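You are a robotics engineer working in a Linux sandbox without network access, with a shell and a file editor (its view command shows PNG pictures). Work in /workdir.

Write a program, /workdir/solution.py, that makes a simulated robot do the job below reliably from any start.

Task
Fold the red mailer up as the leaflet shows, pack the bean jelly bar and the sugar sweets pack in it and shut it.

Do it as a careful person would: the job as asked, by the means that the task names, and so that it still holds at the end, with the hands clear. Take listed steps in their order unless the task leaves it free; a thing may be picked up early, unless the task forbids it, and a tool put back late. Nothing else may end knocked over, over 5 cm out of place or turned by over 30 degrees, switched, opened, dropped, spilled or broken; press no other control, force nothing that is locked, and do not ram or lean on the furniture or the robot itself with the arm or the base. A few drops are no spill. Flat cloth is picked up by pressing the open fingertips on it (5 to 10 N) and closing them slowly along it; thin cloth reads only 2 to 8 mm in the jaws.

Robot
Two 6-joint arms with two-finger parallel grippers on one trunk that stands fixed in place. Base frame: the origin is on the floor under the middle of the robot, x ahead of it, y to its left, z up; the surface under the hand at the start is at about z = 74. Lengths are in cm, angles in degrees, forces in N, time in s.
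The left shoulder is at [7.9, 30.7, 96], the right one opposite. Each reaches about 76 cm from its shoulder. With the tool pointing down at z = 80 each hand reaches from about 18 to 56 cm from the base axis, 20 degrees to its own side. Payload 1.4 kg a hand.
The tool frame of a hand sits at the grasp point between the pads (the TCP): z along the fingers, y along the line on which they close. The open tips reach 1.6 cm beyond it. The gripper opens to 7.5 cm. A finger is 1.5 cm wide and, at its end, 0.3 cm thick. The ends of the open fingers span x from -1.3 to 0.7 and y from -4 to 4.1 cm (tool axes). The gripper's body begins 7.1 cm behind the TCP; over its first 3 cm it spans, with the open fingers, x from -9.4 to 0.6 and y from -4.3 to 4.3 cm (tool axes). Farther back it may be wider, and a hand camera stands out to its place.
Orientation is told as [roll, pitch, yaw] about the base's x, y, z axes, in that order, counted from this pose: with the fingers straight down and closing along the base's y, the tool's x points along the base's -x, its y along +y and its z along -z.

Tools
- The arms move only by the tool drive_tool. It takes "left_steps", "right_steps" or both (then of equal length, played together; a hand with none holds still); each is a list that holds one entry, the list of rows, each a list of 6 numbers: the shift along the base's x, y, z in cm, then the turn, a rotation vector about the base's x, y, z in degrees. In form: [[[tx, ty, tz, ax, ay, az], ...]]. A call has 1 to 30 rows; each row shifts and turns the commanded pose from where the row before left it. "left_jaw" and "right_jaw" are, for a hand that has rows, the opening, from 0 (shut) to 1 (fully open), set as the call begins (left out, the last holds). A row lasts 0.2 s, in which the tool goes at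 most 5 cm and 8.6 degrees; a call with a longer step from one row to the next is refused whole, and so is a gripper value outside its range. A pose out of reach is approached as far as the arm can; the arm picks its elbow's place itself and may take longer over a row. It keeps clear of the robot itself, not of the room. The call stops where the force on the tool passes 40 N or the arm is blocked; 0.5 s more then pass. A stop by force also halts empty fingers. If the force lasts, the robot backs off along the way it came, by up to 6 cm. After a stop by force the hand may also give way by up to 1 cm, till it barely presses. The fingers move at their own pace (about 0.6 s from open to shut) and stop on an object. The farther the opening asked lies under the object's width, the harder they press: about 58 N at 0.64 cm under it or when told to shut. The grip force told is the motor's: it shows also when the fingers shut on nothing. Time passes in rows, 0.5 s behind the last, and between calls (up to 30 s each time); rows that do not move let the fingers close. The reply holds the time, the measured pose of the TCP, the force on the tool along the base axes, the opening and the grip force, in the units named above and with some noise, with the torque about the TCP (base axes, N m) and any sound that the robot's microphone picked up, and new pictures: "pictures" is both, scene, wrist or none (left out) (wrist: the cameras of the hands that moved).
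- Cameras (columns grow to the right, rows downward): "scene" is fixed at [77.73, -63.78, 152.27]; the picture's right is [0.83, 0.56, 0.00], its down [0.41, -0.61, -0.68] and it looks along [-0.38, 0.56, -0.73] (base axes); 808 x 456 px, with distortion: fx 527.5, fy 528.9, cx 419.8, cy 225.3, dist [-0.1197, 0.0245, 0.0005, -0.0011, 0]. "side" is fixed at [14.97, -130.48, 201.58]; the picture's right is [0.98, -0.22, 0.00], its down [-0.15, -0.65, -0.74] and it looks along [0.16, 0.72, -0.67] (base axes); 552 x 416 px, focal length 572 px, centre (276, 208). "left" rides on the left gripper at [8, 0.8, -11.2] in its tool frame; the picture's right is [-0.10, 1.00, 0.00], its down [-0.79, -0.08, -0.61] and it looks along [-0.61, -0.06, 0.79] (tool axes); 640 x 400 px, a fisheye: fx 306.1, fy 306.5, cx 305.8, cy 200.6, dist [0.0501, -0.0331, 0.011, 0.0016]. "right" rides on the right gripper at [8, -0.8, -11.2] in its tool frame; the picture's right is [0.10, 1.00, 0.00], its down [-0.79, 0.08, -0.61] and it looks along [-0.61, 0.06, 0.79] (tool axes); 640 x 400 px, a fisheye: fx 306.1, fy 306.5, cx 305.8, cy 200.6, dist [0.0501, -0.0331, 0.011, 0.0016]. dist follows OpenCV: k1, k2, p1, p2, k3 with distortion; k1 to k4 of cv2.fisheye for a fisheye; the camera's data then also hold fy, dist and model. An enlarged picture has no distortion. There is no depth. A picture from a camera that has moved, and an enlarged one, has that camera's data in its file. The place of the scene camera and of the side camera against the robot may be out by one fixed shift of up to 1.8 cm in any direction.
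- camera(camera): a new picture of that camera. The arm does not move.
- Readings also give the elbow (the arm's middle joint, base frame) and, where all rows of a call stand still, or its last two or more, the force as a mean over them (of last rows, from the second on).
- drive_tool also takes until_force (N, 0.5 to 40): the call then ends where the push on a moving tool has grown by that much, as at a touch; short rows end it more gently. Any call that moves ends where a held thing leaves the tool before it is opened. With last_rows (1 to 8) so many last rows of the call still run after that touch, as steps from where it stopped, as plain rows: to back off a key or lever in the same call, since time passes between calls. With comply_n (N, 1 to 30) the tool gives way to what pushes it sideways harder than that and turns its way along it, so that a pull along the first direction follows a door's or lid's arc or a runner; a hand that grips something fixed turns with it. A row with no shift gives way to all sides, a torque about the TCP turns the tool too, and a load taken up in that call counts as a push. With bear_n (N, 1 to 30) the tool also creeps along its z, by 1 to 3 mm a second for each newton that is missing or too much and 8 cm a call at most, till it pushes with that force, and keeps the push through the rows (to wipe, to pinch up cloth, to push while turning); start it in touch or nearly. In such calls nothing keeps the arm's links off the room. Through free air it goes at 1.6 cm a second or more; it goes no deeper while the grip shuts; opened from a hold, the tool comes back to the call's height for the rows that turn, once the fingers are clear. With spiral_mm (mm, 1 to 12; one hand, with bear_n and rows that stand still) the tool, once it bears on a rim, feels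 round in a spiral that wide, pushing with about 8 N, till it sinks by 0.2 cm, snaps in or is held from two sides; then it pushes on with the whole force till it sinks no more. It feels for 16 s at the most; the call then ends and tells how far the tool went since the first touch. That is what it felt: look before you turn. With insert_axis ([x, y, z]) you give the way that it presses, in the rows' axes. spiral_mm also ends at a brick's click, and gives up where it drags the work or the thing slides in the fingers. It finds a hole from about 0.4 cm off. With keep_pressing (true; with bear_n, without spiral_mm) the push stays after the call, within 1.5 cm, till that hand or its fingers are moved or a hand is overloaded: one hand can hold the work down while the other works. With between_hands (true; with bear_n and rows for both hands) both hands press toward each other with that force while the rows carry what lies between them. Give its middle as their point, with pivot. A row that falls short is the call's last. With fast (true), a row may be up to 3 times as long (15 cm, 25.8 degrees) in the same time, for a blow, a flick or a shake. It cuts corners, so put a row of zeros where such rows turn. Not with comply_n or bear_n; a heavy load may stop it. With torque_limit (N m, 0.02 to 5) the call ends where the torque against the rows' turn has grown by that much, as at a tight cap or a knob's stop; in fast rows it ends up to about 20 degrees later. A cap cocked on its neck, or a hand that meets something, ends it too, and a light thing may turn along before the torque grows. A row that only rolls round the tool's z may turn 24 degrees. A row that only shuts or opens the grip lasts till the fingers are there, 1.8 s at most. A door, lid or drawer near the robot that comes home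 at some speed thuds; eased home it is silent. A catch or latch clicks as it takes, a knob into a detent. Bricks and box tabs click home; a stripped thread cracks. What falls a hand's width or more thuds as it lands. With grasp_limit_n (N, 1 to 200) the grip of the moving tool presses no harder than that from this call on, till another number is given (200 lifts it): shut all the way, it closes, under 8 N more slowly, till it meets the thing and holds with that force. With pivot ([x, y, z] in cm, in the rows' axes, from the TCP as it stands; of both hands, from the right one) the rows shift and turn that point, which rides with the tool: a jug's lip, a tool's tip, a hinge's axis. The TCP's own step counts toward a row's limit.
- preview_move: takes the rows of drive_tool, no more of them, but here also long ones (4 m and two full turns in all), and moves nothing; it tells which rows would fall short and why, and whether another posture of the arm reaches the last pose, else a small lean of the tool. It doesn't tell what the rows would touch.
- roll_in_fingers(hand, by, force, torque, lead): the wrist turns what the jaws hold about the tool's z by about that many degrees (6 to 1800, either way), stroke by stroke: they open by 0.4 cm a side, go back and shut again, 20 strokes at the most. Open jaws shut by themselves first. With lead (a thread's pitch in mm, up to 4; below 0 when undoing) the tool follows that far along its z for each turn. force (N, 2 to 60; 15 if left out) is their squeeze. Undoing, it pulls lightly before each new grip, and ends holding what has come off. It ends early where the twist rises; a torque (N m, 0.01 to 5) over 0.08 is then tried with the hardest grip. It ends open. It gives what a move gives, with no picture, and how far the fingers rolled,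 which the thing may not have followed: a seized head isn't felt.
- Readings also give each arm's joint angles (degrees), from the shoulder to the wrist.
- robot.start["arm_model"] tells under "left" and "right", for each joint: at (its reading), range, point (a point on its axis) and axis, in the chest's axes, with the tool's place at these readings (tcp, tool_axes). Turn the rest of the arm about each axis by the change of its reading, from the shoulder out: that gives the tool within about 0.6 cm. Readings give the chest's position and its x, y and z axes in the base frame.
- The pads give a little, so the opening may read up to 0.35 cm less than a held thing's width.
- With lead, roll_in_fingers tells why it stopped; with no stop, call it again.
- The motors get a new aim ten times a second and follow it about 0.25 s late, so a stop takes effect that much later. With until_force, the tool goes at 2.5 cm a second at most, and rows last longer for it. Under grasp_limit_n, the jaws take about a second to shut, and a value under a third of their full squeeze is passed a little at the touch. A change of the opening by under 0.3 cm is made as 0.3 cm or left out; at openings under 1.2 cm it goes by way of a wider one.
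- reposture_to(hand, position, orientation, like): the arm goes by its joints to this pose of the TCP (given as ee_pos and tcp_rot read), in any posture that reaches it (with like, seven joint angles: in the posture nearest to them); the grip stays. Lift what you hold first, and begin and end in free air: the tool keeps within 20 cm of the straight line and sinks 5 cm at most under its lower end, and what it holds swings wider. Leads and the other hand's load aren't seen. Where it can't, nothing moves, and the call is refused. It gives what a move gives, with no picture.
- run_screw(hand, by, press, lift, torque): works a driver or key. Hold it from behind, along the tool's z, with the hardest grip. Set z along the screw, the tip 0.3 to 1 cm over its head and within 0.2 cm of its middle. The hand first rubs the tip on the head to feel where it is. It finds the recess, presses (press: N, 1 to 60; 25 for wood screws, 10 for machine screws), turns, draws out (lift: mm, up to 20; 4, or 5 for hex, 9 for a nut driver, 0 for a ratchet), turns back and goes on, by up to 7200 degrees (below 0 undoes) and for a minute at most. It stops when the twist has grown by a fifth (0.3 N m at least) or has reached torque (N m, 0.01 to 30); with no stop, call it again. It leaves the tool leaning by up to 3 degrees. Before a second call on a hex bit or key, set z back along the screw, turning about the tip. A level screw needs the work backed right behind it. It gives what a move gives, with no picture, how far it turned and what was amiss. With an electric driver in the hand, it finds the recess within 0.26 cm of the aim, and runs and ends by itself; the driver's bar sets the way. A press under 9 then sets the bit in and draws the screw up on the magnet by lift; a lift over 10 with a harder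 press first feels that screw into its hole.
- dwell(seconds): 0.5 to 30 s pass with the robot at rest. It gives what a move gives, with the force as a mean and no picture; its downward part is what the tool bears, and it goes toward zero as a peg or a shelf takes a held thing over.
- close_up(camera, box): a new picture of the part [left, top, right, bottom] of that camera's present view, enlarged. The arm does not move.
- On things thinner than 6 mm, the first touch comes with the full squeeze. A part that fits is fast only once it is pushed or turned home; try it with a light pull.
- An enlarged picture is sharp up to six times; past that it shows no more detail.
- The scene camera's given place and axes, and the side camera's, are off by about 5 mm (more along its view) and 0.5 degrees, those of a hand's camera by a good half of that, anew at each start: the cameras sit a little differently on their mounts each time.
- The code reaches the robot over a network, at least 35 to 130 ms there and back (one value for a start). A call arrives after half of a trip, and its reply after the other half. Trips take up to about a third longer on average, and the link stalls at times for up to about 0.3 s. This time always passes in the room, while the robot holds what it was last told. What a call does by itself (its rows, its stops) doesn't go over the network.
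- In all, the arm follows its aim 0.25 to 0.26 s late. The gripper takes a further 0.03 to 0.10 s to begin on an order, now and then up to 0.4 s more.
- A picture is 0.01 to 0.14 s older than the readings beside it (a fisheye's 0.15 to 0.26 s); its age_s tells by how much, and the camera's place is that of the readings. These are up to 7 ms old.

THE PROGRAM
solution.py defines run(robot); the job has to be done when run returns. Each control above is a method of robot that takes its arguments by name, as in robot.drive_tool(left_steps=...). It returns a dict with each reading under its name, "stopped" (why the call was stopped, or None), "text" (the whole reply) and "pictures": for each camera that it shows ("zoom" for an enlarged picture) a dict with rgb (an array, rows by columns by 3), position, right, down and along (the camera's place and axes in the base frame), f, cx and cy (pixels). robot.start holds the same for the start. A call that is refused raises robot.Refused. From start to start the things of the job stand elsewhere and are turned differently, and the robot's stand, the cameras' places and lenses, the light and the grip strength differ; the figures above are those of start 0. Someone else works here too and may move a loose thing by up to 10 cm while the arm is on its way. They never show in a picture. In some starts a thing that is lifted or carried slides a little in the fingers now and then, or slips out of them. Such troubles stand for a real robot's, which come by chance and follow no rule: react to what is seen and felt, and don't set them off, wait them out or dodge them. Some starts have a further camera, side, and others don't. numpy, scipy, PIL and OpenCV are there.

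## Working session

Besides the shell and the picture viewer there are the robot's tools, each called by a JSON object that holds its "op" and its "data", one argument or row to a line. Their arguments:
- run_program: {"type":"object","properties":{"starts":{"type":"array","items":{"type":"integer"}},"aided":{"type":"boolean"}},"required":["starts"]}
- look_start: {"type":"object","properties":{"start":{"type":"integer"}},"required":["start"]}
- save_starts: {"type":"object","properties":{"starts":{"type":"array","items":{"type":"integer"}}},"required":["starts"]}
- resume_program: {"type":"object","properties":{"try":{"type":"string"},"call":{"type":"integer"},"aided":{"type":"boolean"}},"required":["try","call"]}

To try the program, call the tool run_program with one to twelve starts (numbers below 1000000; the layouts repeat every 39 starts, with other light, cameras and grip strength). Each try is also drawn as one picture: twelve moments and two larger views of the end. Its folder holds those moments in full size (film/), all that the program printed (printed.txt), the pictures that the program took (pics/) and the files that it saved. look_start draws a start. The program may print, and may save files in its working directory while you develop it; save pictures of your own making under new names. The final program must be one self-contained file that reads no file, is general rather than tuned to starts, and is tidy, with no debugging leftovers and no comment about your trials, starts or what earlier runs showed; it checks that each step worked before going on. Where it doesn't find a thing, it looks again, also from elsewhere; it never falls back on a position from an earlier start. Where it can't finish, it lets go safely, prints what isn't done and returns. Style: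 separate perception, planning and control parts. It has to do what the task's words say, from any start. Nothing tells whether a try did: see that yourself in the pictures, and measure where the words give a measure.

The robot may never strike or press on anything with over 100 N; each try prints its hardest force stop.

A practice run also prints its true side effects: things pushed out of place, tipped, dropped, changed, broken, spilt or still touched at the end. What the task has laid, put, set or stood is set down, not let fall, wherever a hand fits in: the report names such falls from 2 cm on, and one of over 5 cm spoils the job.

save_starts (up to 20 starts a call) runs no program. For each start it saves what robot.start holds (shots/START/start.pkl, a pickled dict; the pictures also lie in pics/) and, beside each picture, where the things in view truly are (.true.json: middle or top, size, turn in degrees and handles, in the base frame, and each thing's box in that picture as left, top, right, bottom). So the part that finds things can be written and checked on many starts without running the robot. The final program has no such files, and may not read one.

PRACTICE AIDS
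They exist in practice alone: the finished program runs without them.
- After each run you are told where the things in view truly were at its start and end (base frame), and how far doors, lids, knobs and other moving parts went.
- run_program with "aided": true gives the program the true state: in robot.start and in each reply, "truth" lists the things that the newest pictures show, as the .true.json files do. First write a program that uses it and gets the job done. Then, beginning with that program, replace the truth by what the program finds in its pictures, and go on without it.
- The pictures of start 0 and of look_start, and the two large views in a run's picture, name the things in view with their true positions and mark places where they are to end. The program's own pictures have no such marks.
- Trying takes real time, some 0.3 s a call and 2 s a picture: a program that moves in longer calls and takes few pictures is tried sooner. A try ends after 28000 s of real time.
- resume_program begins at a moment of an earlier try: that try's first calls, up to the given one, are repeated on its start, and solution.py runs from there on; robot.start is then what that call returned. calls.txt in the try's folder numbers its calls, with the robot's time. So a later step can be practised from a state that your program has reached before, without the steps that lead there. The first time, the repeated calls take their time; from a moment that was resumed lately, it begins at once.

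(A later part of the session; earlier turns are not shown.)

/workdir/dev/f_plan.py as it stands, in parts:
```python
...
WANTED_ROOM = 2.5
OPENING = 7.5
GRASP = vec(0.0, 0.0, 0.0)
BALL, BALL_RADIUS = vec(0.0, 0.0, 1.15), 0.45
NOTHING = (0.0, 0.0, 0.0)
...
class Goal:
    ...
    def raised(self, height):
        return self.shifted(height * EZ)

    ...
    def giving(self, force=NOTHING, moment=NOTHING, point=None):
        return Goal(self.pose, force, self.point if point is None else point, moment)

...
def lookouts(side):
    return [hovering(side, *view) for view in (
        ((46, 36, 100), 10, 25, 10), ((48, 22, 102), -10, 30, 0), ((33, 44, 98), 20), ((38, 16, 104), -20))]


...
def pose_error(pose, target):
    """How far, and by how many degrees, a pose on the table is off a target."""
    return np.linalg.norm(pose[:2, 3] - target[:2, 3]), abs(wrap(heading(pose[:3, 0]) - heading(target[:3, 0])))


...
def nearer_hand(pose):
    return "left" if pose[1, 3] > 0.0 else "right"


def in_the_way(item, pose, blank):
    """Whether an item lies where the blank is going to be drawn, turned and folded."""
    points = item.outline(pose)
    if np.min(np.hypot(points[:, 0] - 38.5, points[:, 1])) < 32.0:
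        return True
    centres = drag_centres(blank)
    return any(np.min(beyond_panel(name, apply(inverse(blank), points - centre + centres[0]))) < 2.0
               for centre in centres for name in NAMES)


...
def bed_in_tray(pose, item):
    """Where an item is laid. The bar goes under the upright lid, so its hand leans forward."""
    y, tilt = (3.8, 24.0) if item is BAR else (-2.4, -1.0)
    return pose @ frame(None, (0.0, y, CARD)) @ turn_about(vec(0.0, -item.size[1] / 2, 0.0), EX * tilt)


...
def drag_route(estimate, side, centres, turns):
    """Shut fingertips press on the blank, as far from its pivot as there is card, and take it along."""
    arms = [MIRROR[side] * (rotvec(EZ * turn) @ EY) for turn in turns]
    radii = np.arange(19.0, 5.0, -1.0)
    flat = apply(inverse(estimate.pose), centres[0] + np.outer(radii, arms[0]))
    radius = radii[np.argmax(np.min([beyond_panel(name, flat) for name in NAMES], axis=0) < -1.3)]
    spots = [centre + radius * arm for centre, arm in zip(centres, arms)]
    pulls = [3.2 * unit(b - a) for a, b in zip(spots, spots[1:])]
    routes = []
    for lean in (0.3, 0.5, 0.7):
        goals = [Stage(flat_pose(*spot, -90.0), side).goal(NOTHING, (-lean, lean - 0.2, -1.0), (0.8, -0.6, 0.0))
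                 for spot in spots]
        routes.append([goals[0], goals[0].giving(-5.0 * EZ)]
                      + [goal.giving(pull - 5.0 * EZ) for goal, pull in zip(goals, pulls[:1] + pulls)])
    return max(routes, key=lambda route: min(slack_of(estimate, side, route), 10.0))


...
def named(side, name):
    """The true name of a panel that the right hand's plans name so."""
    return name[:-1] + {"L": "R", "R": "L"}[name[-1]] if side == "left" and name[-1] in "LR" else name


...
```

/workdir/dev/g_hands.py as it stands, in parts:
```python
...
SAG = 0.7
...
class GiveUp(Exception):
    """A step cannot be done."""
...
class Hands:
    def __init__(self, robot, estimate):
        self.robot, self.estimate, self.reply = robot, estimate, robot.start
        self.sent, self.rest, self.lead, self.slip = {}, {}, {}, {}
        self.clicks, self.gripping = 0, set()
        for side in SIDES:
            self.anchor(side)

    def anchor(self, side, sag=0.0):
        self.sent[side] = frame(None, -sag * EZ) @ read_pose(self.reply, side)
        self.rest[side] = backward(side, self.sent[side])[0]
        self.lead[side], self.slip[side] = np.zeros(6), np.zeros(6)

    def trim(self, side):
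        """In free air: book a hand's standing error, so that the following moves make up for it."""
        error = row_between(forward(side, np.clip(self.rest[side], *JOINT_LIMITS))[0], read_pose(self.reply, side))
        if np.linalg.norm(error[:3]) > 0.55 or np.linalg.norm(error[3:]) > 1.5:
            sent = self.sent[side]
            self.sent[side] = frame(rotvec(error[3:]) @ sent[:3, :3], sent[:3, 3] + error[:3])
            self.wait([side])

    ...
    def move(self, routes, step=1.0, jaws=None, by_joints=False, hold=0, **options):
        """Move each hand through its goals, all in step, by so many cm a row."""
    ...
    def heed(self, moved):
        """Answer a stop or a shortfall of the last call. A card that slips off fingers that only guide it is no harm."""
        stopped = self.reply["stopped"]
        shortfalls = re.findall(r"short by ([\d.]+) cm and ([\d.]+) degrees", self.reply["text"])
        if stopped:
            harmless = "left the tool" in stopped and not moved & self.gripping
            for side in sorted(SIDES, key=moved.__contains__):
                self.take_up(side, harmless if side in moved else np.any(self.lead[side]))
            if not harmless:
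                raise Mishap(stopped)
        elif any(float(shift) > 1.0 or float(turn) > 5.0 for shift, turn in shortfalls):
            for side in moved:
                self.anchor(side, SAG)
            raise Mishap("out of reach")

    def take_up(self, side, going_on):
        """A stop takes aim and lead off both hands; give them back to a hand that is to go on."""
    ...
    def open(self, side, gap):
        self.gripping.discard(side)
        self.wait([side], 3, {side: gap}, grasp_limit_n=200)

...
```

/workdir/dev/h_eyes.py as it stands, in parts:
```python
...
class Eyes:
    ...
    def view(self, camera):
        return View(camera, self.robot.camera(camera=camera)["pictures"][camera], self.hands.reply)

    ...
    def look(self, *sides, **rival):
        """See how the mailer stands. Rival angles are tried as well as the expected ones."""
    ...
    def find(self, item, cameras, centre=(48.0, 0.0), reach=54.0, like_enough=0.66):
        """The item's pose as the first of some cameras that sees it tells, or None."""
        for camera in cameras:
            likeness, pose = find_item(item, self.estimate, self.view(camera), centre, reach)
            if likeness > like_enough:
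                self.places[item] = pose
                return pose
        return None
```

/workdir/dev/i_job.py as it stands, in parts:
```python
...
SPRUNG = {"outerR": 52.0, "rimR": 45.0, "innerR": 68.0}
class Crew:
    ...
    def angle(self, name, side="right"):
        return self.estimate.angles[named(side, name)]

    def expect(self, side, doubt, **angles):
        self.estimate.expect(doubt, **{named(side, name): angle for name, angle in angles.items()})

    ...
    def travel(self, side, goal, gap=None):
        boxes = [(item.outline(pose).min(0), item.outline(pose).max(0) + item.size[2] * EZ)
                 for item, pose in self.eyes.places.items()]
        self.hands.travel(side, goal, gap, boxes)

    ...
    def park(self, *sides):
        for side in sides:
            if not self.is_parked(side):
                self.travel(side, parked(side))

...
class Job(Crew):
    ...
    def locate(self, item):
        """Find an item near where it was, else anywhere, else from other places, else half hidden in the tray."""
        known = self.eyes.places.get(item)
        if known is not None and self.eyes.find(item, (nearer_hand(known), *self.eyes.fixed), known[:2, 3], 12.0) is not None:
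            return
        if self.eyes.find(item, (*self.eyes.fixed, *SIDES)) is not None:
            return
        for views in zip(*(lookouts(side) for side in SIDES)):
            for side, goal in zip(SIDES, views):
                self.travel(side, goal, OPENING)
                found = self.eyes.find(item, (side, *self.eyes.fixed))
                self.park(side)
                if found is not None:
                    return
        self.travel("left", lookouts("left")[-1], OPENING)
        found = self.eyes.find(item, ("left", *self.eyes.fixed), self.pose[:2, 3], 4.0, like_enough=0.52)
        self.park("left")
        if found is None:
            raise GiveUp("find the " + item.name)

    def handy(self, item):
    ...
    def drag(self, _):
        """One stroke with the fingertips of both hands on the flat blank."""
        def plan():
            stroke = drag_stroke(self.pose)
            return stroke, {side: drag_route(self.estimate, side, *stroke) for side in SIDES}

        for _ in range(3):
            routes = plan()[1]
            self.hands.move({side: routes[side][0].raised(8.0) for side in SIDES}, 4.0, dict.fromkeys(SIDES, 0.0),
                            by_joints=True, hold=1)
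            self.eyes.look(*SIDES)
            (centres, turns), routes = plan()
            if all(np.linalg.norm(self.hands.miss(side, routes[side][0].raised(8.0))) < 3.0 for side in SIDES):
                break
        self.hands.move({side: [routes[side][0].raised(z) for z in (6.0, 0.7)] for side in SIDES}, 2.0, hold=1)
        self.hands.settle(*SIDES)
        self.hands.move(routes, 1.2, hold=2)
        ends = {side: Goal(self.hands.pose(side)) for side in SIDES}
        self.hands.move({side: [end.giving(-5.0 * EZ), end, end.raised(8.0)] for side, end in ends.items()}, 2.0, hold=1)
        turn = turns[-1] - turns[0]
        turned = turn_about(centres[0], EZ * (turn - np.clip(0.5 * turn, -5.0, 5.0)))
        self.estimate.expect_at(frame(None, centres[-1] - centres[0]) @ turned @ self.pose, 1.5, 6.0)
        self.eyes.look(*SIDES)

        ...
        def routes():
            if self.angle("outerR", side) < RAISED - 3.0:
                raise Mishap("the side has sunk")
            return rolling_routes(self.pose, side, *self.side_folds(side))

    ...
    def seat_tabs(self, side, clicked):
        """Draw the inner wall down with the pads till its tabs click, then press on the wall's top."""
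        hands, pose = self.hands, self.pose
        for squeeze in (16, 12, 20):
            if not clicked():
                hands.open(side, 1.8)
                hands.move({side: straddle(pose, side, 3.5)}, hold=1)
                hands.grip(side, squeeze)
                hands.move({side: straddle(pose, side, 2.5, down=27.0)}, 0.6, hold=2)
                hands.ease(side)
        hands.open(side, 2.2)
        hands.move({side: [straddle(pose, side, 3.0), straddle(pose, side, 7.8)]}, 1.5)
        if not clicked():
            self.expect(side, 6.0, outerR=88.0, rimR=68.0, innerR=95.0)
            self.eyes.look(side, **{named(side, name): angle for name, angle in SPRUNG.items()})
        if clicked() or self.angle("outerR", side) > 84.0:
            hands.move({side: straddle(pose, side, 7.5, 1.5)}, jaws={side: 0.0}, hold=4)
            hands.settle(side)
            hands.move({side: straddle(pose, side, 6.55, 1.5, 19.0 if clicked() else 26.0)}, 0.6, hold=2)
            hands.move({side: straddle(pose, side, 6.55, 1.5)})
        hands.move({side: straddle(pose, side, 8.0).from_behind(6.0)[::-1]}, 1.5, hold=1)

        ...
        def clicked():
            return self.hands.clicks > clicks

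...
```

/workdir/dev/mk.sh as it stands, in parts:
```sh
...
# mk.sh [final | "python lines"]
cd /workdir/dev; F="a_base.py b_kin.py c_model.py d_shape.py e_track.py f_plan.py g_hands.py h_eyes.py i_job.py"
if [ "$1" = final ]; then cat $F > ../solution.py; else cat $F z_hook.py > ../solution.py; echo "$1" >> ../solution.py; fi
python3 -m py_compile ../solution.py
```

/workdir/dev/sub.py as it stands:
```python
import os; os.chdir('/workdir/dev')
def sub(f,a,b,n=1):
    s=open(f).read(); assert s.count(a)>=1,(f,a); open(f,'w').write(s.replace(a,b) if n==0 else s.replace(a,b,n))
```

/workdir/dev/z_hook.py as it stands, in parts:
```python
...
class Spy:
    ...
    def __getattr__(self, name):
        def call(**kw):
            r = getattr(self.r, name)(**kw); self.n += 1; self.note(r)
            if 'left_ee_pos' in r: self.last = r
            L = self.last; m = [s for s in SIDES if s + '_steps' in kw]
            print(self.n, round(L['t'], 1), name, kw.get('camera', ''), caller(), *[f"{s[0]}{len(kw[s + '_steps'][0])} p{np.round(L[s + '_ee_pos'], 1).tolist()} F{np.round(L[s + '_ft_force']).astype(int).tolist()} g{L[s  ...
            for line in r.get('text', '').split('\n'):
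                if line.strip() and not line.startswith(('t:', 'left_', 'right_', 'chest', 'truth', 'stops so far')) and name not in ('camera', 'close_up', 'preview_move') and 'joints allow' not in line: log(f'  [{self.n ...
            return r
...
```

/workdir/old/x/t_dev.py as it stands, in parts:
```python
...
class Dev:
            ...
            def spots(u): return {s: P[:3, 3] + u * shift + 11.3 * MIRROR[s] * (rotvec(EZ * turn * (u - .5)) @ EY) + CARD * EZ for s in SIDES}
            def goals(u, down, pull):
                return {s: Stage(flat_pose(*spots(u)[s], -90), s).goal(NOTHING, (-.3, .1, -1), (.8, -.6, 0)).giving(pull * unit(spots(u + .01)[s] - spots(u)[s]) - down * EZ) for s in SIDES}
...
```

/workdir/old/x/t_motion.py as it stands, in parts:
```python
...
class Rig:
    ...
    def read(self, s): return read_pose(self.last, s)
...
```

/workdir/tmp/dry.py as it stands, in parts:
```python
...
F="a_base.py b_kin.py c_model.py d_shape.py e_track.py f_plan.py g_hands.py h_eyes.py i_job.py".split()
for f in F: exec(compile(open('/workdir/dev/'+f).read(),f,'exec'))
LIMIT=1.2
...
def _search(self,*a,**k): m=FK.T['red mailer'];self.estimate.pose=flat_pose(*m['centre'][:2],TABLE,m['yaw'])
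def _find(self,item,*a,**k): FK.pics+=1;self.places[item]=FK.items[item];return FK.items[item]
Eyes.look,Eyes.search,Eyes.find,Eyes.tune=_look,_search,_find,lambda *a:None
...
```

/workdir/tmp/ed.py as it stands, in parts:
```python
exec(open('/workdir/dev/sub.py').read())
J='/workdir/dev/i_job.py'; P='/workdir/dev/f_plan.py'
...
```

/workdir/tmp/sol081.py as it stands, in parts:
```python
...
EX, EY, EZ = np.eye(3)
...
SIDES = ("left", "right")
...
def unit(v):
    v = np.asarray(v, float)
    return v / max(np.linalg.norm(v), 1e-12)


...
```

View /workdir/tmp/a.png

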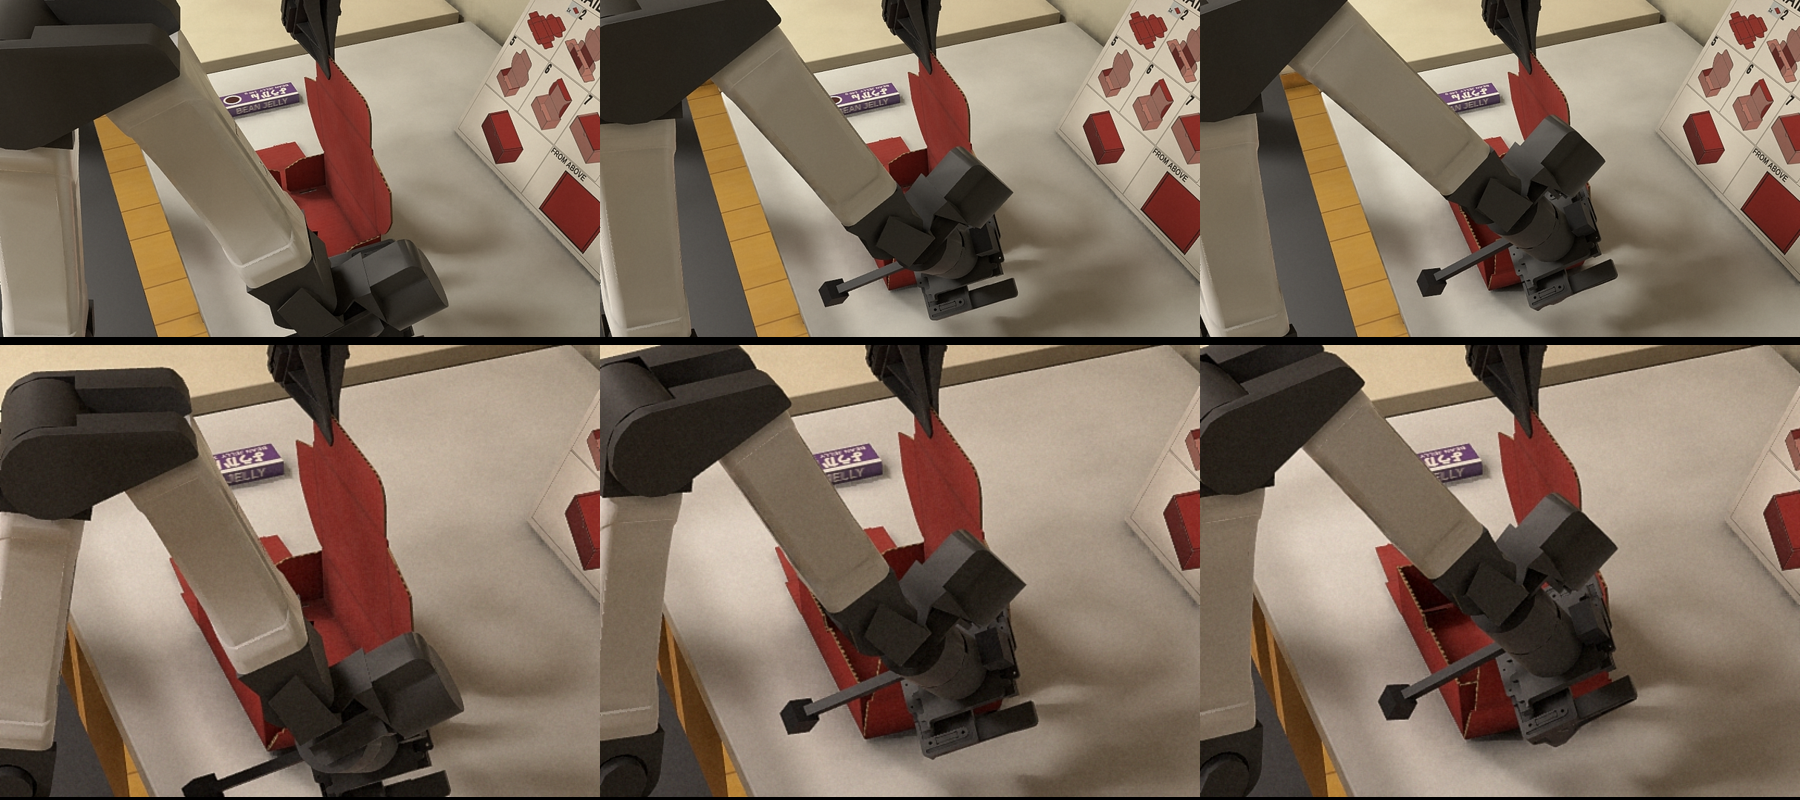

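```bash
cd /workdir; cat > tmp/e.py <<'E'
exec(open('/workdir/dev/sub.py').read())
D='/workdir/dev/'
sub(D+'f_plan.py','''    pulls = [3.2 * unit(b - a) for a, b in zip(spots, spots[1:])]''','''    pulls = [0.6 * DRAG_FORCE * unit(b - a) for a, b in zip(spots, spots[1:])]''')
sub(D+'f_plan.py','''        routes.append([goals[0], goals[0].giving(-5.0 * EZ)]
                      + [goal.giving(pull - 5.0 * EZ) for goal, pull in zip(goals, pulls[:1] + pulls)])''','''        routes.append([goals[0], goals[0].giving(-DRAG_FORCE * EZ)]
                      + [goal.giving(pull - DRAG_FORCE * EZ) for goal, pull in zip(goals, pulls[:1] + pulls)])''')
sub(D+'f_plan.py','''OPENING = 7.5
''','''OPENING = 7.5
DRAG_FORCE = 8.0
''')
sub(D+'i_job.py','''        self.hands.move({side: [end.giving(-5.0 * EZ), end, end.raised(8.0)] for side, end in ends.items()}, 2.0, hold=1)
''','''        self.hands.move({side: [end.giving(-DRAG_FORCE * EZ), end, end.raised(8.0)] for side, end in ends.items()},
                        2.0, hold=1)
''')
sub(D+'g_hands.py','''        self.clicks, self.gripping = 0, set()
''','''        self.clicks, self.gripping, self.adrift = 0, set(), set()
''')
sub(D+'g_hands.py','''        if np.linalg.norm(error[:3]) > 0.55 or np.linalg.norm(error[3:]) > 1.5:
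            sent = self.sent[side]
''','''        if side in self.adrift or np.linalg.norm(error[:3]) > 0.55 or np.linalg.norm(error[3:]) > 1.5:
            self.adrift.discard(side)
            sent = self.sent[side]
''')
sub(D+'g_hands.py','''            for side in moved:
                self.anchor(side, SAG)
''','''            self.adrift |= moved
            for side in moved:
                self.anchor(side, SAG)
''')
sub(D+'g_hands.py','''        self.anchor(side, SAG)
        if going_on:
''','''        self.anchor(side, SAG)
        self.adrift.add(side)
        if going_on:
''')
sub(D+'i_job.py','''        if known is not None and self.eyes.find(item, (nearer_hand(known), *self.eyes.fixed), known[:2, 3], 12.0) is not None:
            return
        if self.eyes.find(item, (*self.eyes.fixed, *SIDES)) is not None:
            return
        for views in zip(*(lookouts(side) for side in SIDES)):
            for side, goal in zip(SIDES, views):
                self.travel(side, goal, OPENING)
                found = self.eyes.find(item, (side, *self.eyes.fixed))
                self.park(side)
                if found is not None:
                    return
        self.travel("left", lookouts("left")[-1], OPENING)
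        found = self.eyes.find(item, ("left", *self.eyes.fixed), self.pose[:2, 3], 4.0, like_enough=0.52)
        self.park("left")
        if found is None:
            raise GiveUp("find the " + item.name)
''','''        if known is not None and eyes.find(item, (nearer_hand(known), *eyes.fixed), known[:2, 3], 12.0, 0.6):
            return
        if eyes.find(item, (*eyes.fixed, *SIDES)):
            return
        views = [view for pair in zip(*([(side, goal) for goal in lookouts(side)] for side in SIDES)) for view in pair]
        if known is not None:
            views.sort(key=lambda view: pose_error(view[1].pose, known)[0])
        for side, goal in views:
            self.travel(side, goal, OPENING)
            found = eyes.find(item, (side, *eyes.fixed))
            self.park(side)
            if found:
                return
        self.travel("left", lookouts("left")[-1], OPENING)
        found = eyes.find(item, ("left", *eyes.fixed), self.pose[:2, 3], 4.0, 0.52)
        self.park("left")
        if not found:
            raise GiveUp("find the " + item.name)
''')
sub(D+'i_job.py','''        known = self.eyes.places.get(item)
''','''        eyes, known = self.eyes, self.eyes.places.get(item)
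''')
sub(D+'h_eyes.py','''        """The item's pose as the first of some cameras that sees it tells, or None."""''','''        """Whether one of some cameras sees the item; the first that does gives its place."""''')
sub(D+'h_eyes.py','''                return pose
        return None''','''                return True
        return False''')
sub(D+'i_job.py','''        if not clicked():
            self.expect(side, 6.0, outerR=88.0, rimR=68.0, innerR=95.0)
            self.eyes.look(side, **{named(side, name): angle for name, angle in SPRUNG.items()})
        if clicked() or self.angle("outerR", side) > 84.0:
''','''        self.expect(side, 1.0, front_earR=90.0, back_earR=90.0)
        if clicked():
            self.expect(side, 1.0, outerR=89.6, rimR=81.0, innerR=99.0)
            self.eyes.look(side)
        else:
            self.expect(side, 6.0, outerR=88.0, rimR=68.0, innerR=95.0)
            self.eyes.look(side, **{named(side, name): angle for name, angle in SPRUNG.items()})
        pose = self.pose
        if clicked() or self.angle("outerR", side) > 84.0:
''')
sub(D+'z_hook.py',''' g{L[s + '_finger_gap']}" for s in m]''',''' g{L[s + '_finger_gap']} M{np.round(L[s + '_torque'], 1).tolist()}" for s in m]''')
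sub('/workdir/tmp/dry.py','self.places[item]=FK.items[item];return FK.items[item]','self.places[item]=FK.items[item];return True')
E
python3 tmp/e.py && python3 tmp/dry.py '[13]' | head -3; dev/mk.sh "OPT['override']=False"; free -m | head -2
```

```text
The mailer is folded, packed and shut.
13 calls 423 rows 3187 looks 61 pics 209 15s set the suga#0 turn the bla#0 turn the bla#1 turn the bla#2 turn the bla#3 turn the bla#4
     drag:259<line_up:271<raise_floor:282 ltrunk -0.1
               total        used        free      shared  buff/cache   available
Mem:            3984         384        3501          13         342        3600
```

{"op": "run_program", "data": {
  "starts": [1,2,3,4,5,6,7,8,10,11,12,13],
  "aided": true
}}

```text
start 1: the program ran to its end; ended at 667 s after 271 calls; force stops 0; side effects: none; picture: runs/084_start1/film.png
truly, at the start (base frame, cm): red mailer middle [38.4, 13.3, 74.1], turned -139.0 degrees; bean jelly bar middle [28.5, 40.2, 74.9], turned 104.0 degrees; red mailer inside top [38.6, 13.0, 74.3], turned -139.0 degrees; sugar sweets pack middle [40.8, -32.3, 74.9], turned -41.0 degrees; red mailer front wall middle [31.9, 20.6, 74.1], turned to 0.0 degrees (shut 90.0, open 0.0); red mailer left front ear middle [42.2, 29.4, 74.1], turned to -0.0 degrees (shut 90.0, open 0.0); red mailer right inner wall middle [22.6, -0.5, 74.1], turned to 0.0 degrees (shut 90.0, open 0.0); red mailer right wall top middle [25.2, 1.8, 74.1], turned to 0.0 degrees (shut 90.0, open 0.0); red mailer right back ear middle [34.6, -2.9, 74.1], turned to 0.0 degrees (shut 90.0, open 0.0); red mailer right outer wall middle [27.8, 4.1, 74.1], turned to 0.0 degrees (shut 90.0, open 0.0); red mailer right front ear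 middle [21.8, 11.7, 74.1], turned to -0.0 degrees (shut 90.0, open 0.0); red mailer left outer wall middle [48.9, 22.5, 74.1], turned to 0.0 degrees (shut 90.0, open 0.0); red mailer right lid wing middle [42.2, -9.4, 74.1], turned to 0.0 degrees (shut 90.0, open 0.0); red mailer left wall top middle [51.6, 24.8, 74.1], turned to 0.0 degrees (shut 90.0, open 0.0); red mailer left inner wall middle [54.1, 27.0, 74.1], turned to 0.0 degrees (shut 90.0, open 0.0); red mailer back wall middle [44.8, 5.9, 74.1], turned to -0.0 degrees (shut 90.0, open 0.0)
truly, at the end (base frame, cm): red mailer middle [38.3, -6.4, 74.7], turned -34.0 degrees; bean jelly bar middle [28.5, 40.2, 74.9], turned 104.0 degrees; red mailer inside top [38.5, -6.1, 74.9], turned -34.0 degrees; sugar sweets pack middle [44.1, -38.8, 74.9], turned 0.0 degrees; red mailer right front ear middle [44.4, -21.3, 77.5], turned to -0.1 degrees (shut 90.0, open 0.0); red mailer front wall middle [33.3, -13.7, 77.5], turned to 40.6 degrees (shut 90.0, open 0.0); red mailer left lid wing middle [39.4, 16.5, 74.2], turned to 0.4 degrees (shut 90.0, open 0.0); red mailer left back ear middle [32.6, 9.1, 74.2], turned to 0.1 degrees (shut 90.0, open 0.0); red mailer left front ear middle [22.2, -6.0, 77.5], turned to -0.0 degrees (shut 90.0, open 0.0); red mailer right outer wall middle [49.8, -14.4, 74.8], turned to 0.2 degrees (shut 90.0, open 0.0); red mailer right wall top middle [52.7, -16.3, 74.8], turned to -0.1 degrees (shut 90.0, open 0.0); red mailer left inner wall middle [21.0, 5.4, 74.7], turned to -0.8 degrees (shut 90.0, open 0.0); red mailer tuck flap middle [54.5, 17.2, 74.2], turned to 0.0 degrees (shut 90.0, open 0.0); red mailer right inner wall middle [55.5, -18.3, 74.8], turned to 0.1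 degrees (shut 90.0, open 0.0); red mailer left wall top middle [23.9, 3.4, 74.8], turned to -0.7 degrees (shut 90.0, open 0.0); red mailer lid middle [49.3, 9.6, 74.2], turned to 0.4 degrees (shut 90.0, open 0.0)
truly, parts that move: red mailer front wall turns from 90 (shut) to 0 (open) degrees: 0 at the start, 0 to 40.6 on the way, 40.6 at the end; red mailer left front ear turns from 90 (shut) to 0 (open) degrees: -0 at the start, -0 to -0 on the way, -0 at the end; red mailer right inner wall turns from 90 (shut) to 0 (open) degrees: 0 at the start, 0 to 0.1 on the way, 0.1 at the end; red mailer right wall top turns from 90 (shut) to 0 (open) degrees: 0 at the start, -0.1 to 0 on the way, -0.1 at the end; red mailer right back ear turns from 90 (shut) to 0 (open) degrees: 0 at the start, 0 to 0 on the way, 0 at the end; red mailer right outer wall turns from 90 (shut) to 0 (open) degrees: 0 at the start, 0 to 0.3 on the way, 0.2 at the end; red mailer right front ear turns from 90 (shut) to 0 (open) degrees: -0 at the start, -0.1 to -0 on the way, -0.1 at the end; red mailer left outer wall turns from 90 (shut) to 0 (open) degrees: 0 at the start, -0.5 to 0.6 on the way, 0.6 at the end
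Stopped (bend the back crease). Not done: fold the front and back walls up, fold the ears in, fold the side walls, pack the sweets, bend the wings and the tuck flap, shut the lid.

start 2: the program ran to its end; ended at 1390 s after 804 calls; force stops 0; side effects: none; picture: runs/084_start2/film.png
truly, at the start (base frame, cm): red mailer middle [35.8, 10.4, 74.1], turned -127.0 degrees; bean jelly bar middle [51.9, 41.3, 74.9], turned -161.0 degrees; red mailer inside top [36.1, 10.2, 74.3], turned -127.0 degrees; sugar sweets pack middle [34.2, -24.0, 74.9], turned -46.0 degrees; red mailer right outer wall middle [27.4, -0.8, 74.1], turned to 0.0 degrees (shut 90.0, open 0.0); red mailer right wall top middle [25.3, -3.6, 74.1], turned to 0.0 degrees (shut 90.0, open 0.0); red mailer right inner wall middle [23.3, -6.4, 74.1], turned to 0.0 degrees (shut 90.0, open 0.0); red mailer right back ear middle [35.5, -6.2, 74.1], turned to 0.0 degrees (shut 90.0, open 0.0); red mailer right front ear middle [20.0, 5.3, 74.1], turned to -0.0 degrees (shut 90.0, open 0.0); red mailer back wall middle [43.6, 4.5, 74.1], turned to -0.0 degrees (shut 90.0, open 0.0); red mailer front wall middle [27.9, 16.2, 74.1], turned to 0.0 degrees (shut 90.0, open 0.0); red mailer right lid wing middle [44.3, -11.0, 74.1], turned to 0.0 degrees (shut 90.0, open 0.0); red mailer lid middle [51.4, -1.2, 74.1], turned to -0.0 degrees (shut 90.0, open 0.0); red mailer left outer wall middle [44.1, 21.6, 74.1], turned to 0.0 degrees (shut 90.0, open 0.0); red mailer left back ear middle [51.6, 15.4, 74.1], turned to 0.0 degrees (shut 90.0, open 0.0); red mailer left front ear middle [36.0, 27.0, 74.1], turned to -0.0 degrees (shut 90.0, open 0.0)
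truly, at the end (base frame, cm): red mailer middle [40.2, -1.2, 74.1], turned -58.0 degrees; bean jelly bar middle [42.8, 0.6, 75.2], turned 119.0 degrees; red mailer inside top [40.5, -0.9, 74.3], turned -58.0 degrees; sugar sweets pack middle [36.8, -1.9, 75.2], turned 118.0 degrees; red mailer left wall top middle [34.6, 7.8, 80.5], turned to 80.5 degrees (shut 90.0, open 0.0); red mailer right front ear middle [42.6, -12.0, 77.2], turned to 89.6 degrees (shut 90.0, open 0.0); red mailer left back ear middle [37.7, 9.7, 77.2], turned to 89.6 degrees (shut 90.0, open 0.0); red mailer left lid wing middle [34.9, 7.1, 78.8], turned to 88.9 degrees (shut 90.0, open 0.0); red mailer left outer wall middle [34.4, 8.0, 77.3], turned to 89.6 degrees (shut 90.0, open 0.0); red mailer right wall top middle [45.8, -10.1, 80.5], turned to 82.7 degrees (shut 90.0, open 0.0); red mailer left inner wall middle [34.8, 7.4, 77.5], turned to 98.8 degrees (shut 90.0, open 0.0); red mailer right lid wing middle [45.3, -9.4, 78.8], turned to 88.9 degrees (shut 90.0, open 0.0); red mailer tuck flap middle [34.9, -4.5, 79.0], turned to 93.1 degrees (shut 90.0, open 0.0); red mailer right outer wall middle [46.0, -10.3, 77.3], turned to 89.6 degrees (shut 90.0, open 0.0); red mailer right inner wall middle [45.6, -9.7, 77.4], turned to 96.6 degrees (shut 90.0, open 0.0); red mailer front wall middle [34.5, -4.7, 77.3], turned to 89.1 degrees (shut 90.0, open 0.0)
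truly, parts that move: red mailer right outer wall turns from 90 (shut) to 0 (open) degrees: 0 at the start, 0 to 90.8 on the way, 89.6 at the end; red mailer right wall top turns from 90 (shut) to 0 (open) degrees: 0 at the start, 0 to 99.8 on the way, 82.7 at the end; red mailer right inner wall turns from 90 (shut) to 0 (open) degrees: 0 at the start, 0 to 109.5 on the way, 96.6 at the end; red mailer right back ear turns from 90 (shut) to 0 (open) degrees: 0 at the start, 0 to 142.6 on the way, 89.6 at the end; red mailer right front ear turns from 90 (shut) to 0 (open) degrees: -0 at the start, -26.4 to 151.6 on the way, 89.6 at the end; red mailer back wall turns from 90 (shut) to 0 (open) degrees: -0 at the start, -0 to 130.7 on the way, 88.7 at the end; red mailer front wall turns from 90 (shut) to 0 (open) degrees: 0 at the start, 0 to 147.2 on the way, 89.1 at the end; red mailer right lid wing turns from 90 (shut) to 0 (open) degrees: 0 at the start, -2.4 to 167 on the way, 88.9 at the end
Stopped (tuck the lid in). Not done: shut the lid.

start 3: the program ran to its end; ended at 1423 s after 804 calls; force stops 0; side effects: none; picture: runs/084_start3/film.png
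truly, at the start (base frame, cm): red mailer middle [41.5, 0.1, 74.1], turned -118.0 degrees; bean jelly bar middle [59.3, 24.3, 74.9], turned 141.0 degrees; red mailer inside top [41.8, 0.0, 74.3], turned -118.0 degrees; sugar sweets pack middle [44.5, -32.8, 74.9], turned -173.0 degrees; red mailer right inner wall middle [31.7, -18.4, 74.1], turned to 0.0 degrees (shut 90.0, open 0.0); red mailer right wall top middle [33.3, -15.3, 74.1], turned to 0.0 degrees (shut 90.0, open 0.0); red mailer right back ear middle [43.7, -16.3, 74.1], turned to 0.0 degrees (shut 90.0, open 0.0); red mailer right outer wall middle [34.9, -12.2, 74.1], turned to 0.0 degrees (shut 90.0, open 0.0); red mailer right lid wing middle [53.2, -19.6, 74.1], turned to 0.0 degrees (shut 90.0, open 0.0); red mailer right front ear middle [26.6, -7.3, 74.1], turned to -0.0 degrees (shut 90.0, open 0.0); red mailer back wall middle [50.1, -4.4, 74.1], turned to -0.0 degrees (shut 90.0, open 0.0); red mailer lid middle [58.7, -8.9, 74.1], turned to -0.0 degrees (shut 90.0, open 0.0); red mailer front wall middle [32.8, 4.7, 74.1], turned to 0.0 degrees (shut 90.0, open 0.0); red mailer tuck flap middle [66.9, -13.2, 74.1], turned to -0.0 degrees (shut 90.0, open 0.0); red mailer left front ear middle [39.2, 16.6, 74.1], turned to -0.0 degrees (shut 90.0, open 0.0); red mailer left back ear middle [56.3, 7.6, 74.1], turned to 0.0 degrees (shut 90.0, open 0.0)
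truly, at the end (base frame, cm): red mailer middle [40.0, -2.1, 74.1], turned -59.0 degrees; bean jelly bar middle [42.8, -0.4, 75.2], turned 119.0 degrees; red mailer inside top [40.3, -1.9, 74.3], turned -59.0 degrees; sugar sweets pack middle [36.4, -2.7, 75.2], turned -63.0 degrees; red mailer right front ear middle [42.2, -13.0, 77.2], turned to 89.6 degrees (shut 90.0, open 0.0); red mailer left wall top middle [34.6, 7.0, 80.5], turned to 84.7 degrees (shut 90.0, open 0.0); red mailer right wall top middle [45.3, -11.1, 80.5], turned to 82.7 degrees (shut 90.0, open 0.0); red mailer left back ear middle [37.8, 8.9, 77.2], turned to 89.6 degrees (shut 90.0, open 0.0); red mailer right lid wing middle [44.9, -10.5, 78.8], turned to 88.9 degrees (shut 90.0, open 0.0); red mailer left lid wing middle [34.9, 6.2, 78.8], turned to 89.0 degrees (shut 90.0, open 0.0); red mailer left outer wall middle [34.4, 7.3, 77.3], turned to 89.6 degrees (shut 90.0, open 0.0); red mailer right outer wall middle [45.5, -11.4, 77.3], turned to 89.6 degrees (shut 90.0, open 0.0); red mailer left inner wall middle [34.8, 6.6, 77.4], turned to 94.7 degrees (shut 90.0, open 0.0); red mailer right inner wall middle [45.2, -10.8, 77.4], turned to 96.6 degrees (shut 90.0, open 0.0); red mailer tuck flap middle [34.6, -5.3, 79.0], turned to 93.3 degrees (shut 90.0, open 0.0); red mailer front wall middle [34.2, -5.5, 77.3], turned to 89.1 degrees (shut 90.0, open 0.0)
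truly, parts that move: red mailer right inner wall turns from 90 (shut) to 0 (open) degrees: 0 at the start, 0 to 110.1 on the way, 96.6 at the end; red mailer right wall top turns from 90 (shut) to 0 (open) degrees: 0 at the start, 0 to 98.5 on the way, 82.7 at the end; red mailer right back ear turns from 90 (shut) to 0 (open) degrees: 0 at the start, 0 to 140.7 on the way, 89.6 at the end; red mailer right outer wall turns from 90 (shut) to 0 (open) degrees: 0 at the start, 0 to 91.8 on the way, 89.6 at the end; red mailer right lid wing turns from 90 (shut) to 0 (open) degrees: 0 at the start, 0 to 160.8 on the way, 88.9 at the end; red mailer right front ear turns from 90 (shut) to 0 (open) degrees: -0 at the start, -24.8 to 151 on the way, 89.6 at the end; red mailer back wall turns from 90 (shut) to 0 (open) degrees: -0 at the start, -0 to 130.4 on the way, 88.6 at the end; red mailer lid turns from 90 (shut) to 0 (open) degrees: -0 at the start, -2.5 to 86.3 on the way, 85.2 at the end
Stopped (tuck the lid in). Not done: shut the lid.

start 4: the program ran to its end; ended at 1280 s after 725 calls; force stops 0; side effects: none; picture: runs/084_start4/film.png
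truly, at the start (base frame, cm): red mailer middle [42.6, 4.4, 74.1], turned -89.0 degrees; bean jelly bar middle [62.5, 32.5, 74.9], turned 159.0 degrees; red mailer inside top [43.0, 4.4, 74.3], turned -89.0 degrees; sugar sweets pack middle [57.9, -27.8, 74.9], turned -153.0 degrees; red mailer left inner wall middle [42.1, 25.3, 74.1], turned to 0.0 degrees (shut 90.0, open 0.0); red mailer left wall top middle [42.2, 21.9, 74.1], turned to 0.0 degrees (shut 90.0, open 0.0); red mailer left front ear middle [32.6, 17.7, 74.1], turned to -0.0 degrees (shut 90.0, open 0.0); red mailer right inner wall middle [43.0, -16.5, 74.1], turned to 0.0 degrees (shut 90.0, open 0.0); red mailer left outer wall middle [42.3, 18.4, 74.1], turned to 0.0 degrees (shut 90.0, open 0.0); red mailer right wall top middle [43.0, -13.1, 74.1], turned to 0.0 degrees (shut 90.0, open 0.0)
truly, at the end (base frame, cm): red mailer middle [39.6, -1.8, 74.1], turned -58.0 degrees; bean jelly bar middle [42.6, 0.1, 75.2], turned 121.0 degrees; red mailer inside top [39.9, -1.5, 74.3], turned -58.0 degrees; sugar sweets pack middle [36.7, -2.6, 75.2], turned -62.0 degrees; red mailer left wall top middle [34.0, 7.2, 80.5], turned to 86.0 degrees (shut 90.0, open 0.0); red mailer right front ear middle [42.0, -12.6, 77.2], turned to 89.6 degrees (shut 90.0, open 0.0); red mailer right wall top middle [45.1, -10.7, 80.5], turned to 86.1 degrees (shut 90.0, open 0.0); red mailer left outer wall middle [33.9, 7.5, 77.3], turned to 89.6 degrees (shut 90.0, open 0.0); red mailer left inner wall middle [34.2, 6.9, 77.4], turned to 93.4 degrees (shut 90.0, open 0.0); red mailer left lid wing middle [34.4, 6.5, 77.9], turned to 89.2 degrees (shut 90.0, open 0.0); red mailer right lid wing middle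 [44.7, -10.1, 77.9], turned to 89.1 degrees (shut 90.0, open 0.0); red mailer right outer wall middle [45.3, -11.0, 77.3], turned to 89.6 degrees (shut 90.0, open 0.0); red mailer right inner wall middle [44.9, -10.4, 77.4], turned to 93.2 degrees (shut 90.0, open 0.0); red mailer left front ear middle [30.9, 5.2, 77.2], turned to 89.6 degrees (shut 90.0, open 0.0); red mailer front wall middle [33.9, -5.3, 77.3], turned to 89.2 degrees (shut 90.0, open 0.0); red mailer tuck flap middle [34.1, -5.1, 77.2], turned to 88.8 degrees (shut 90.0, open 0.0)
truly, parts that move: red mailer left inner wall turns from 90 (shut) to 0 (open) degrees: 0 at the start, 0 to 111.1 on the way, 93.4 at the end; red mailer left wall top turns from 90 (shut) to 0 (open) degrees: 0 at the start, -0.3 to 98.9 on the way, 86 at the end; red mailer left front ear turns from 90 (shut) to 0 (open) degrees: -0 at the start, -23.7 to 146.8 on the way, 89.6 at the end; red mailer right inner wall turns from 90 (shut) to 0 (open) degrees: 0 at the start, 0 to 110.7 on the way, 93.2 at the end; red mailer left outer wall turns from 90 (shut) to 0 (open) degrees: 0 at the start, 0 to 90.4 on the way, 89.6 at the end; red mailer right wall top turns from 90 (shut) to 0 (open) degrees: 0 at the start, -0.1 to 98.5 on the way, 86.1 at the end; red mailer left back ear turns from 90 (shut) to 0 (open) degrees: 0 at the start, 0 to 141.9 on the way, 89.6 at the end; red mailer front wall turns from 90 (shut) to 0 (open) degrees: 0 at the start, 0 to 146.3 on the way, 89.2 at the end
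The mailer is folded, packed and shut.

start 5: the program ran to its end; ended at 1352 s after 774 calls; force stops 0; side effects: none; picture: runs/084_start5/film.png
truly, at the start (base frame, cm): red mailer middle [48.2, -7.3, 74.1], turned 73.0 degrees; bean jelly bar middle [62.0, 37.3, 74.9], turned 104.0 degrees; red mailer inside top [47.8, -7.2, 74.3], turned 73.0 degrees; sugar sweets pack middle [58.8, -39.5, 74.9], turned -85.0 degrees; red mailer left inner wall middle [41.9, -27.3, 74.1], turned to 0.0 degrees (shut 90.0, open 0.0); red mailer left wall top middle [43.0, -24.0, 74.1], turned to 0.0 degrees (shut 90.0, open 0.0); red mailer left outer wall middle [44.0, -20.7, 74.1], turned to 0.0 degrees (shut 90.0, open 0.0); red mailer left back ear middle [34.9, -17.3, 74.1], turned to 0.0 degrees (shut 90.0, open 0.0); red mailer left front ear middle [53.4, -23.1, 74.1], turned to -0.0 degrees (shut 90.0, open 0.0)
truly, at the end (base frame, cm): red mailer middle [40.3, -1.4, 74.1], turned -58.0 degrees; bean jelly bar middle [43.2, 0.3, 75.2], turned -60.0 degrees; red mailer inside top [40.7, -1.2, 74.3], turned -58.0 degrees; sugar sweets pack middle [37.3, -2.0, 75.2], turned 119.0 degrees; red mailer left wall top middle [34.7, 7.5, 80.4], turned to 92.7 degrees (shut 90.0, open 0.0); red mailer right front ear middle [42.8, -12.2, 77.2], turned to 89.6 degrees (shut 90.0, open 0.0); red mailer left back ear middle [37.8, 9.5, 77.1], turned to 89.6 degrees (shut 90.0, open 0.0); red mailer right wall top middle [45.9, -10.3, 80.5], turned to 84.5 degrees (shut 90.0, open 0.0); red mailer left outer wall middle [34.6, 7.8, 77.3], turned to 89.6 degrees (shut 90.0, open 0.0); red mailer left lid wing middle [35.2, 6.9, 77.9],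 turned to 89.4 degrees (shut 90.0, open 0.0); red mailer left inner wall middle [34.9, 7.2, 77.3], turned to 86.6 degrees (shut 90.0, open 0.0); red mailer right outer wall middle [46.1, -10.6, 77.3], turned to 89.6 degrees (shut 90.0, open 0.0); red mailer left front ear middle [31.6, 5.6, 77.2], turned to 89.6 degrees (shut 90.0, open 0.0); red mailer right lid wing middle [45.5, -9.6, 77.9], turned to 89.1 degrees (shut 90.0, open 0.0); red mailer right inner wall middle [45.7, -10.0, 77.4], turned to 94.8 degrees (shut 90.0, open 0.0); red mailer front wall middle [34.6, -4.9, 77.3], turned to 89.3 degrees (shut 90.0, open 0.0)
truly, parts that move: red mailer left inner wall turns from 90 (shut) to 0 (open) degrees: 0 at the start, -0.2 to 109.7 on the way, 86.6 at the end; red mailer left wall top turns from 90 (shut) to 0 (open) degrees: 0 at the start, 0 to 99.5 on the way, 92.7 at the end; red mailer left outer wall turns from 90 (shut) to 0 (open) degrees: 0 at the start, -0.3 to 90.4 on the way, 89.6 at the end; red mailer left back ear turns from 90 (shut) to 0 (open) degrees: 0 at the start, 0 to 145 on the way, 89.6 at the end; red mailer left front ear turns from 90 (shut) to 0 (open) degrees: -0 at the start, -26.6 to 147.6 on the way, 89.6 at the end; red mailer right lid wing turns from 90 (shut) to 0 (open) degrees: 0 at the start, -0.8 to 164.9 on the way, 89.1 at the end; red mailer right back ear turns from 90 (shut) to 0 (open) degrees: 0 at the start, 0 to 144 on the way, 89.6 at the end; red mailer right inner wall turns from 90 (shut) to 0 (open) degrees: 0 at the start, -1.5 to 109 on the way, 94.8 at the end
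The mailer is folded, packed and shut.

start 6: the program ran to its end; ended at 1408 s after 774 calls; force stops 1, the hardest at 40 N; side effects: none; picture: runs/084_start6/film.png
truly, at the start (base frame, cm): red mailer middle [46.6, 15.0, 74.1], turned -146.0 degrees; bean jelly bar middle [57.1, 40.2, 74.9], turned 151.0 degrees; red mailer inside top [46.8, 14.7, 74.3], turned -146.0 degrees; sugar sweets pack middle [41.4, -30.4, 74.9], turned 99.0 degrees; red mailer left front ear middle [52.3, 30.6, 74.1], turned to -0.0 degrees (shut 90.0, open 0.0); red mailer front wall middle [41.1, 23.1, 74.1], turned to 0.0 degrees (shut 90.0, open 0.0); red mailer right lid wing middle [47.7, -8.0, 74.1], turned to 0.0 degrees (shut 90.0, open 0.0)
truly, at the end (base frame, cm): red mailer middle [41.5, -1.2, 74.1], turned -55.0 degrees; bean jelly bar middle [44.6, 0.2, 75.2], turned 123.0 degrees; red mailer inside top [41.8, -0.9, 74.3], turned -55.0 degrees; sugar sweets pack middle [38.2, -1.9, 75.2], turned -59.0 degrees; red mailer left wall top middle [35.5, 7.5, 80.4], turned to 92.5 degrees (shut 90.0, open 0.0); red mailer left back ear middle [38.4, 9.5, 77.1], turned to 89.6 degrees (shut 90.0, open 0.0); red mailer right front ear middle [44.5, -11.9, 77.2], turned to 89.6 degrees (shut 90.0, open 0.0); red mailer left outer wall middle [35.3, 7.7, 77.3], turned to 89.6 degrees (shut 90.0, open 0.0); red mailer left lid wing middle [35.9, 6.8, 77.9], turned to 89.1 degrees (shut 90.0, open 0.0); red mailer left inner wall middle [35.7, 7.1, 77.3], turned to 86.9 degrees (shut 90.0, open 0.0); red mailer right wall top middle [47.5, -9.8, 80.5], turned to 86.1 degrees (shut 90.0, open 0.0); red mailer left front ear middle [32.4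, 5.3, 77.2], turned to 89.6 degrees (shut 90.0, open 0.0); red mailer front wall middle [36.0, -5.0, 77.3], turned to 89.3 degrees (shut 90.0, open 0.0); red mailer tuck flap middle [36.3, -4.8, 77.2], turned to 88.3 degrees (shut 90.0, open 0.0); red mailer right lid wing middle [47.1, -9.1, 77.9], turned to 89.7 degrees (shut 90.0, open 0.0); red mailer right outer wall middle [47.7, -10.1, 77.3], turned to 89.6 degrees (shut 90.0, open 0.0)
truly, parts that move: red mailer left front ear turns from 90 (shut) to 0 (open) degrees: -0 at the start, -24.2 to 149.6 on the way, 89.6 at the end; red mailer front wall turns from 90 (shut) to 0 (open) degrees: 0 at the start, 0 to 146.5 on the way, 89.3 at the end; red mailer right lid wing turns from 90 (shut) to 0 (open) degrees: 0 at the start, 0 to 170.4 on the way, 89.7 at the end; red mailer right front ear turns from 90 (shut) to 0 (open) degrees: -0 at the start, -24.2 to 150 on the way, 89.6 at the end; red mailer right outer wall turns from 90 (shut) to 0 (open) degrees: 0 at the start, 0 to 93.3 on the way, 89.6 at the end; red mailer right wall top turns from 90 (shut) to 0 (open) degrees: 0 at the start, -0.1 to 98.7 on the way, 86.1 at the end; red mailer right inner wall turns from 90 (shut) to 0 (open) degrees: 0 at the start, 0 to 110.2 on the way, 93.2 at the end; red mailer left outer wall turns from 90 (shut) to 0 (open) degrees: 0 at the start, 0 to 90.4 on the way, 89.6 at the end
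The mailer is folded, packed and shut.

start 7: the program ran to its end; ended at 1533 s after 850 calls; force stops 0; side effects: none; picture: runs/084_start7/film.png
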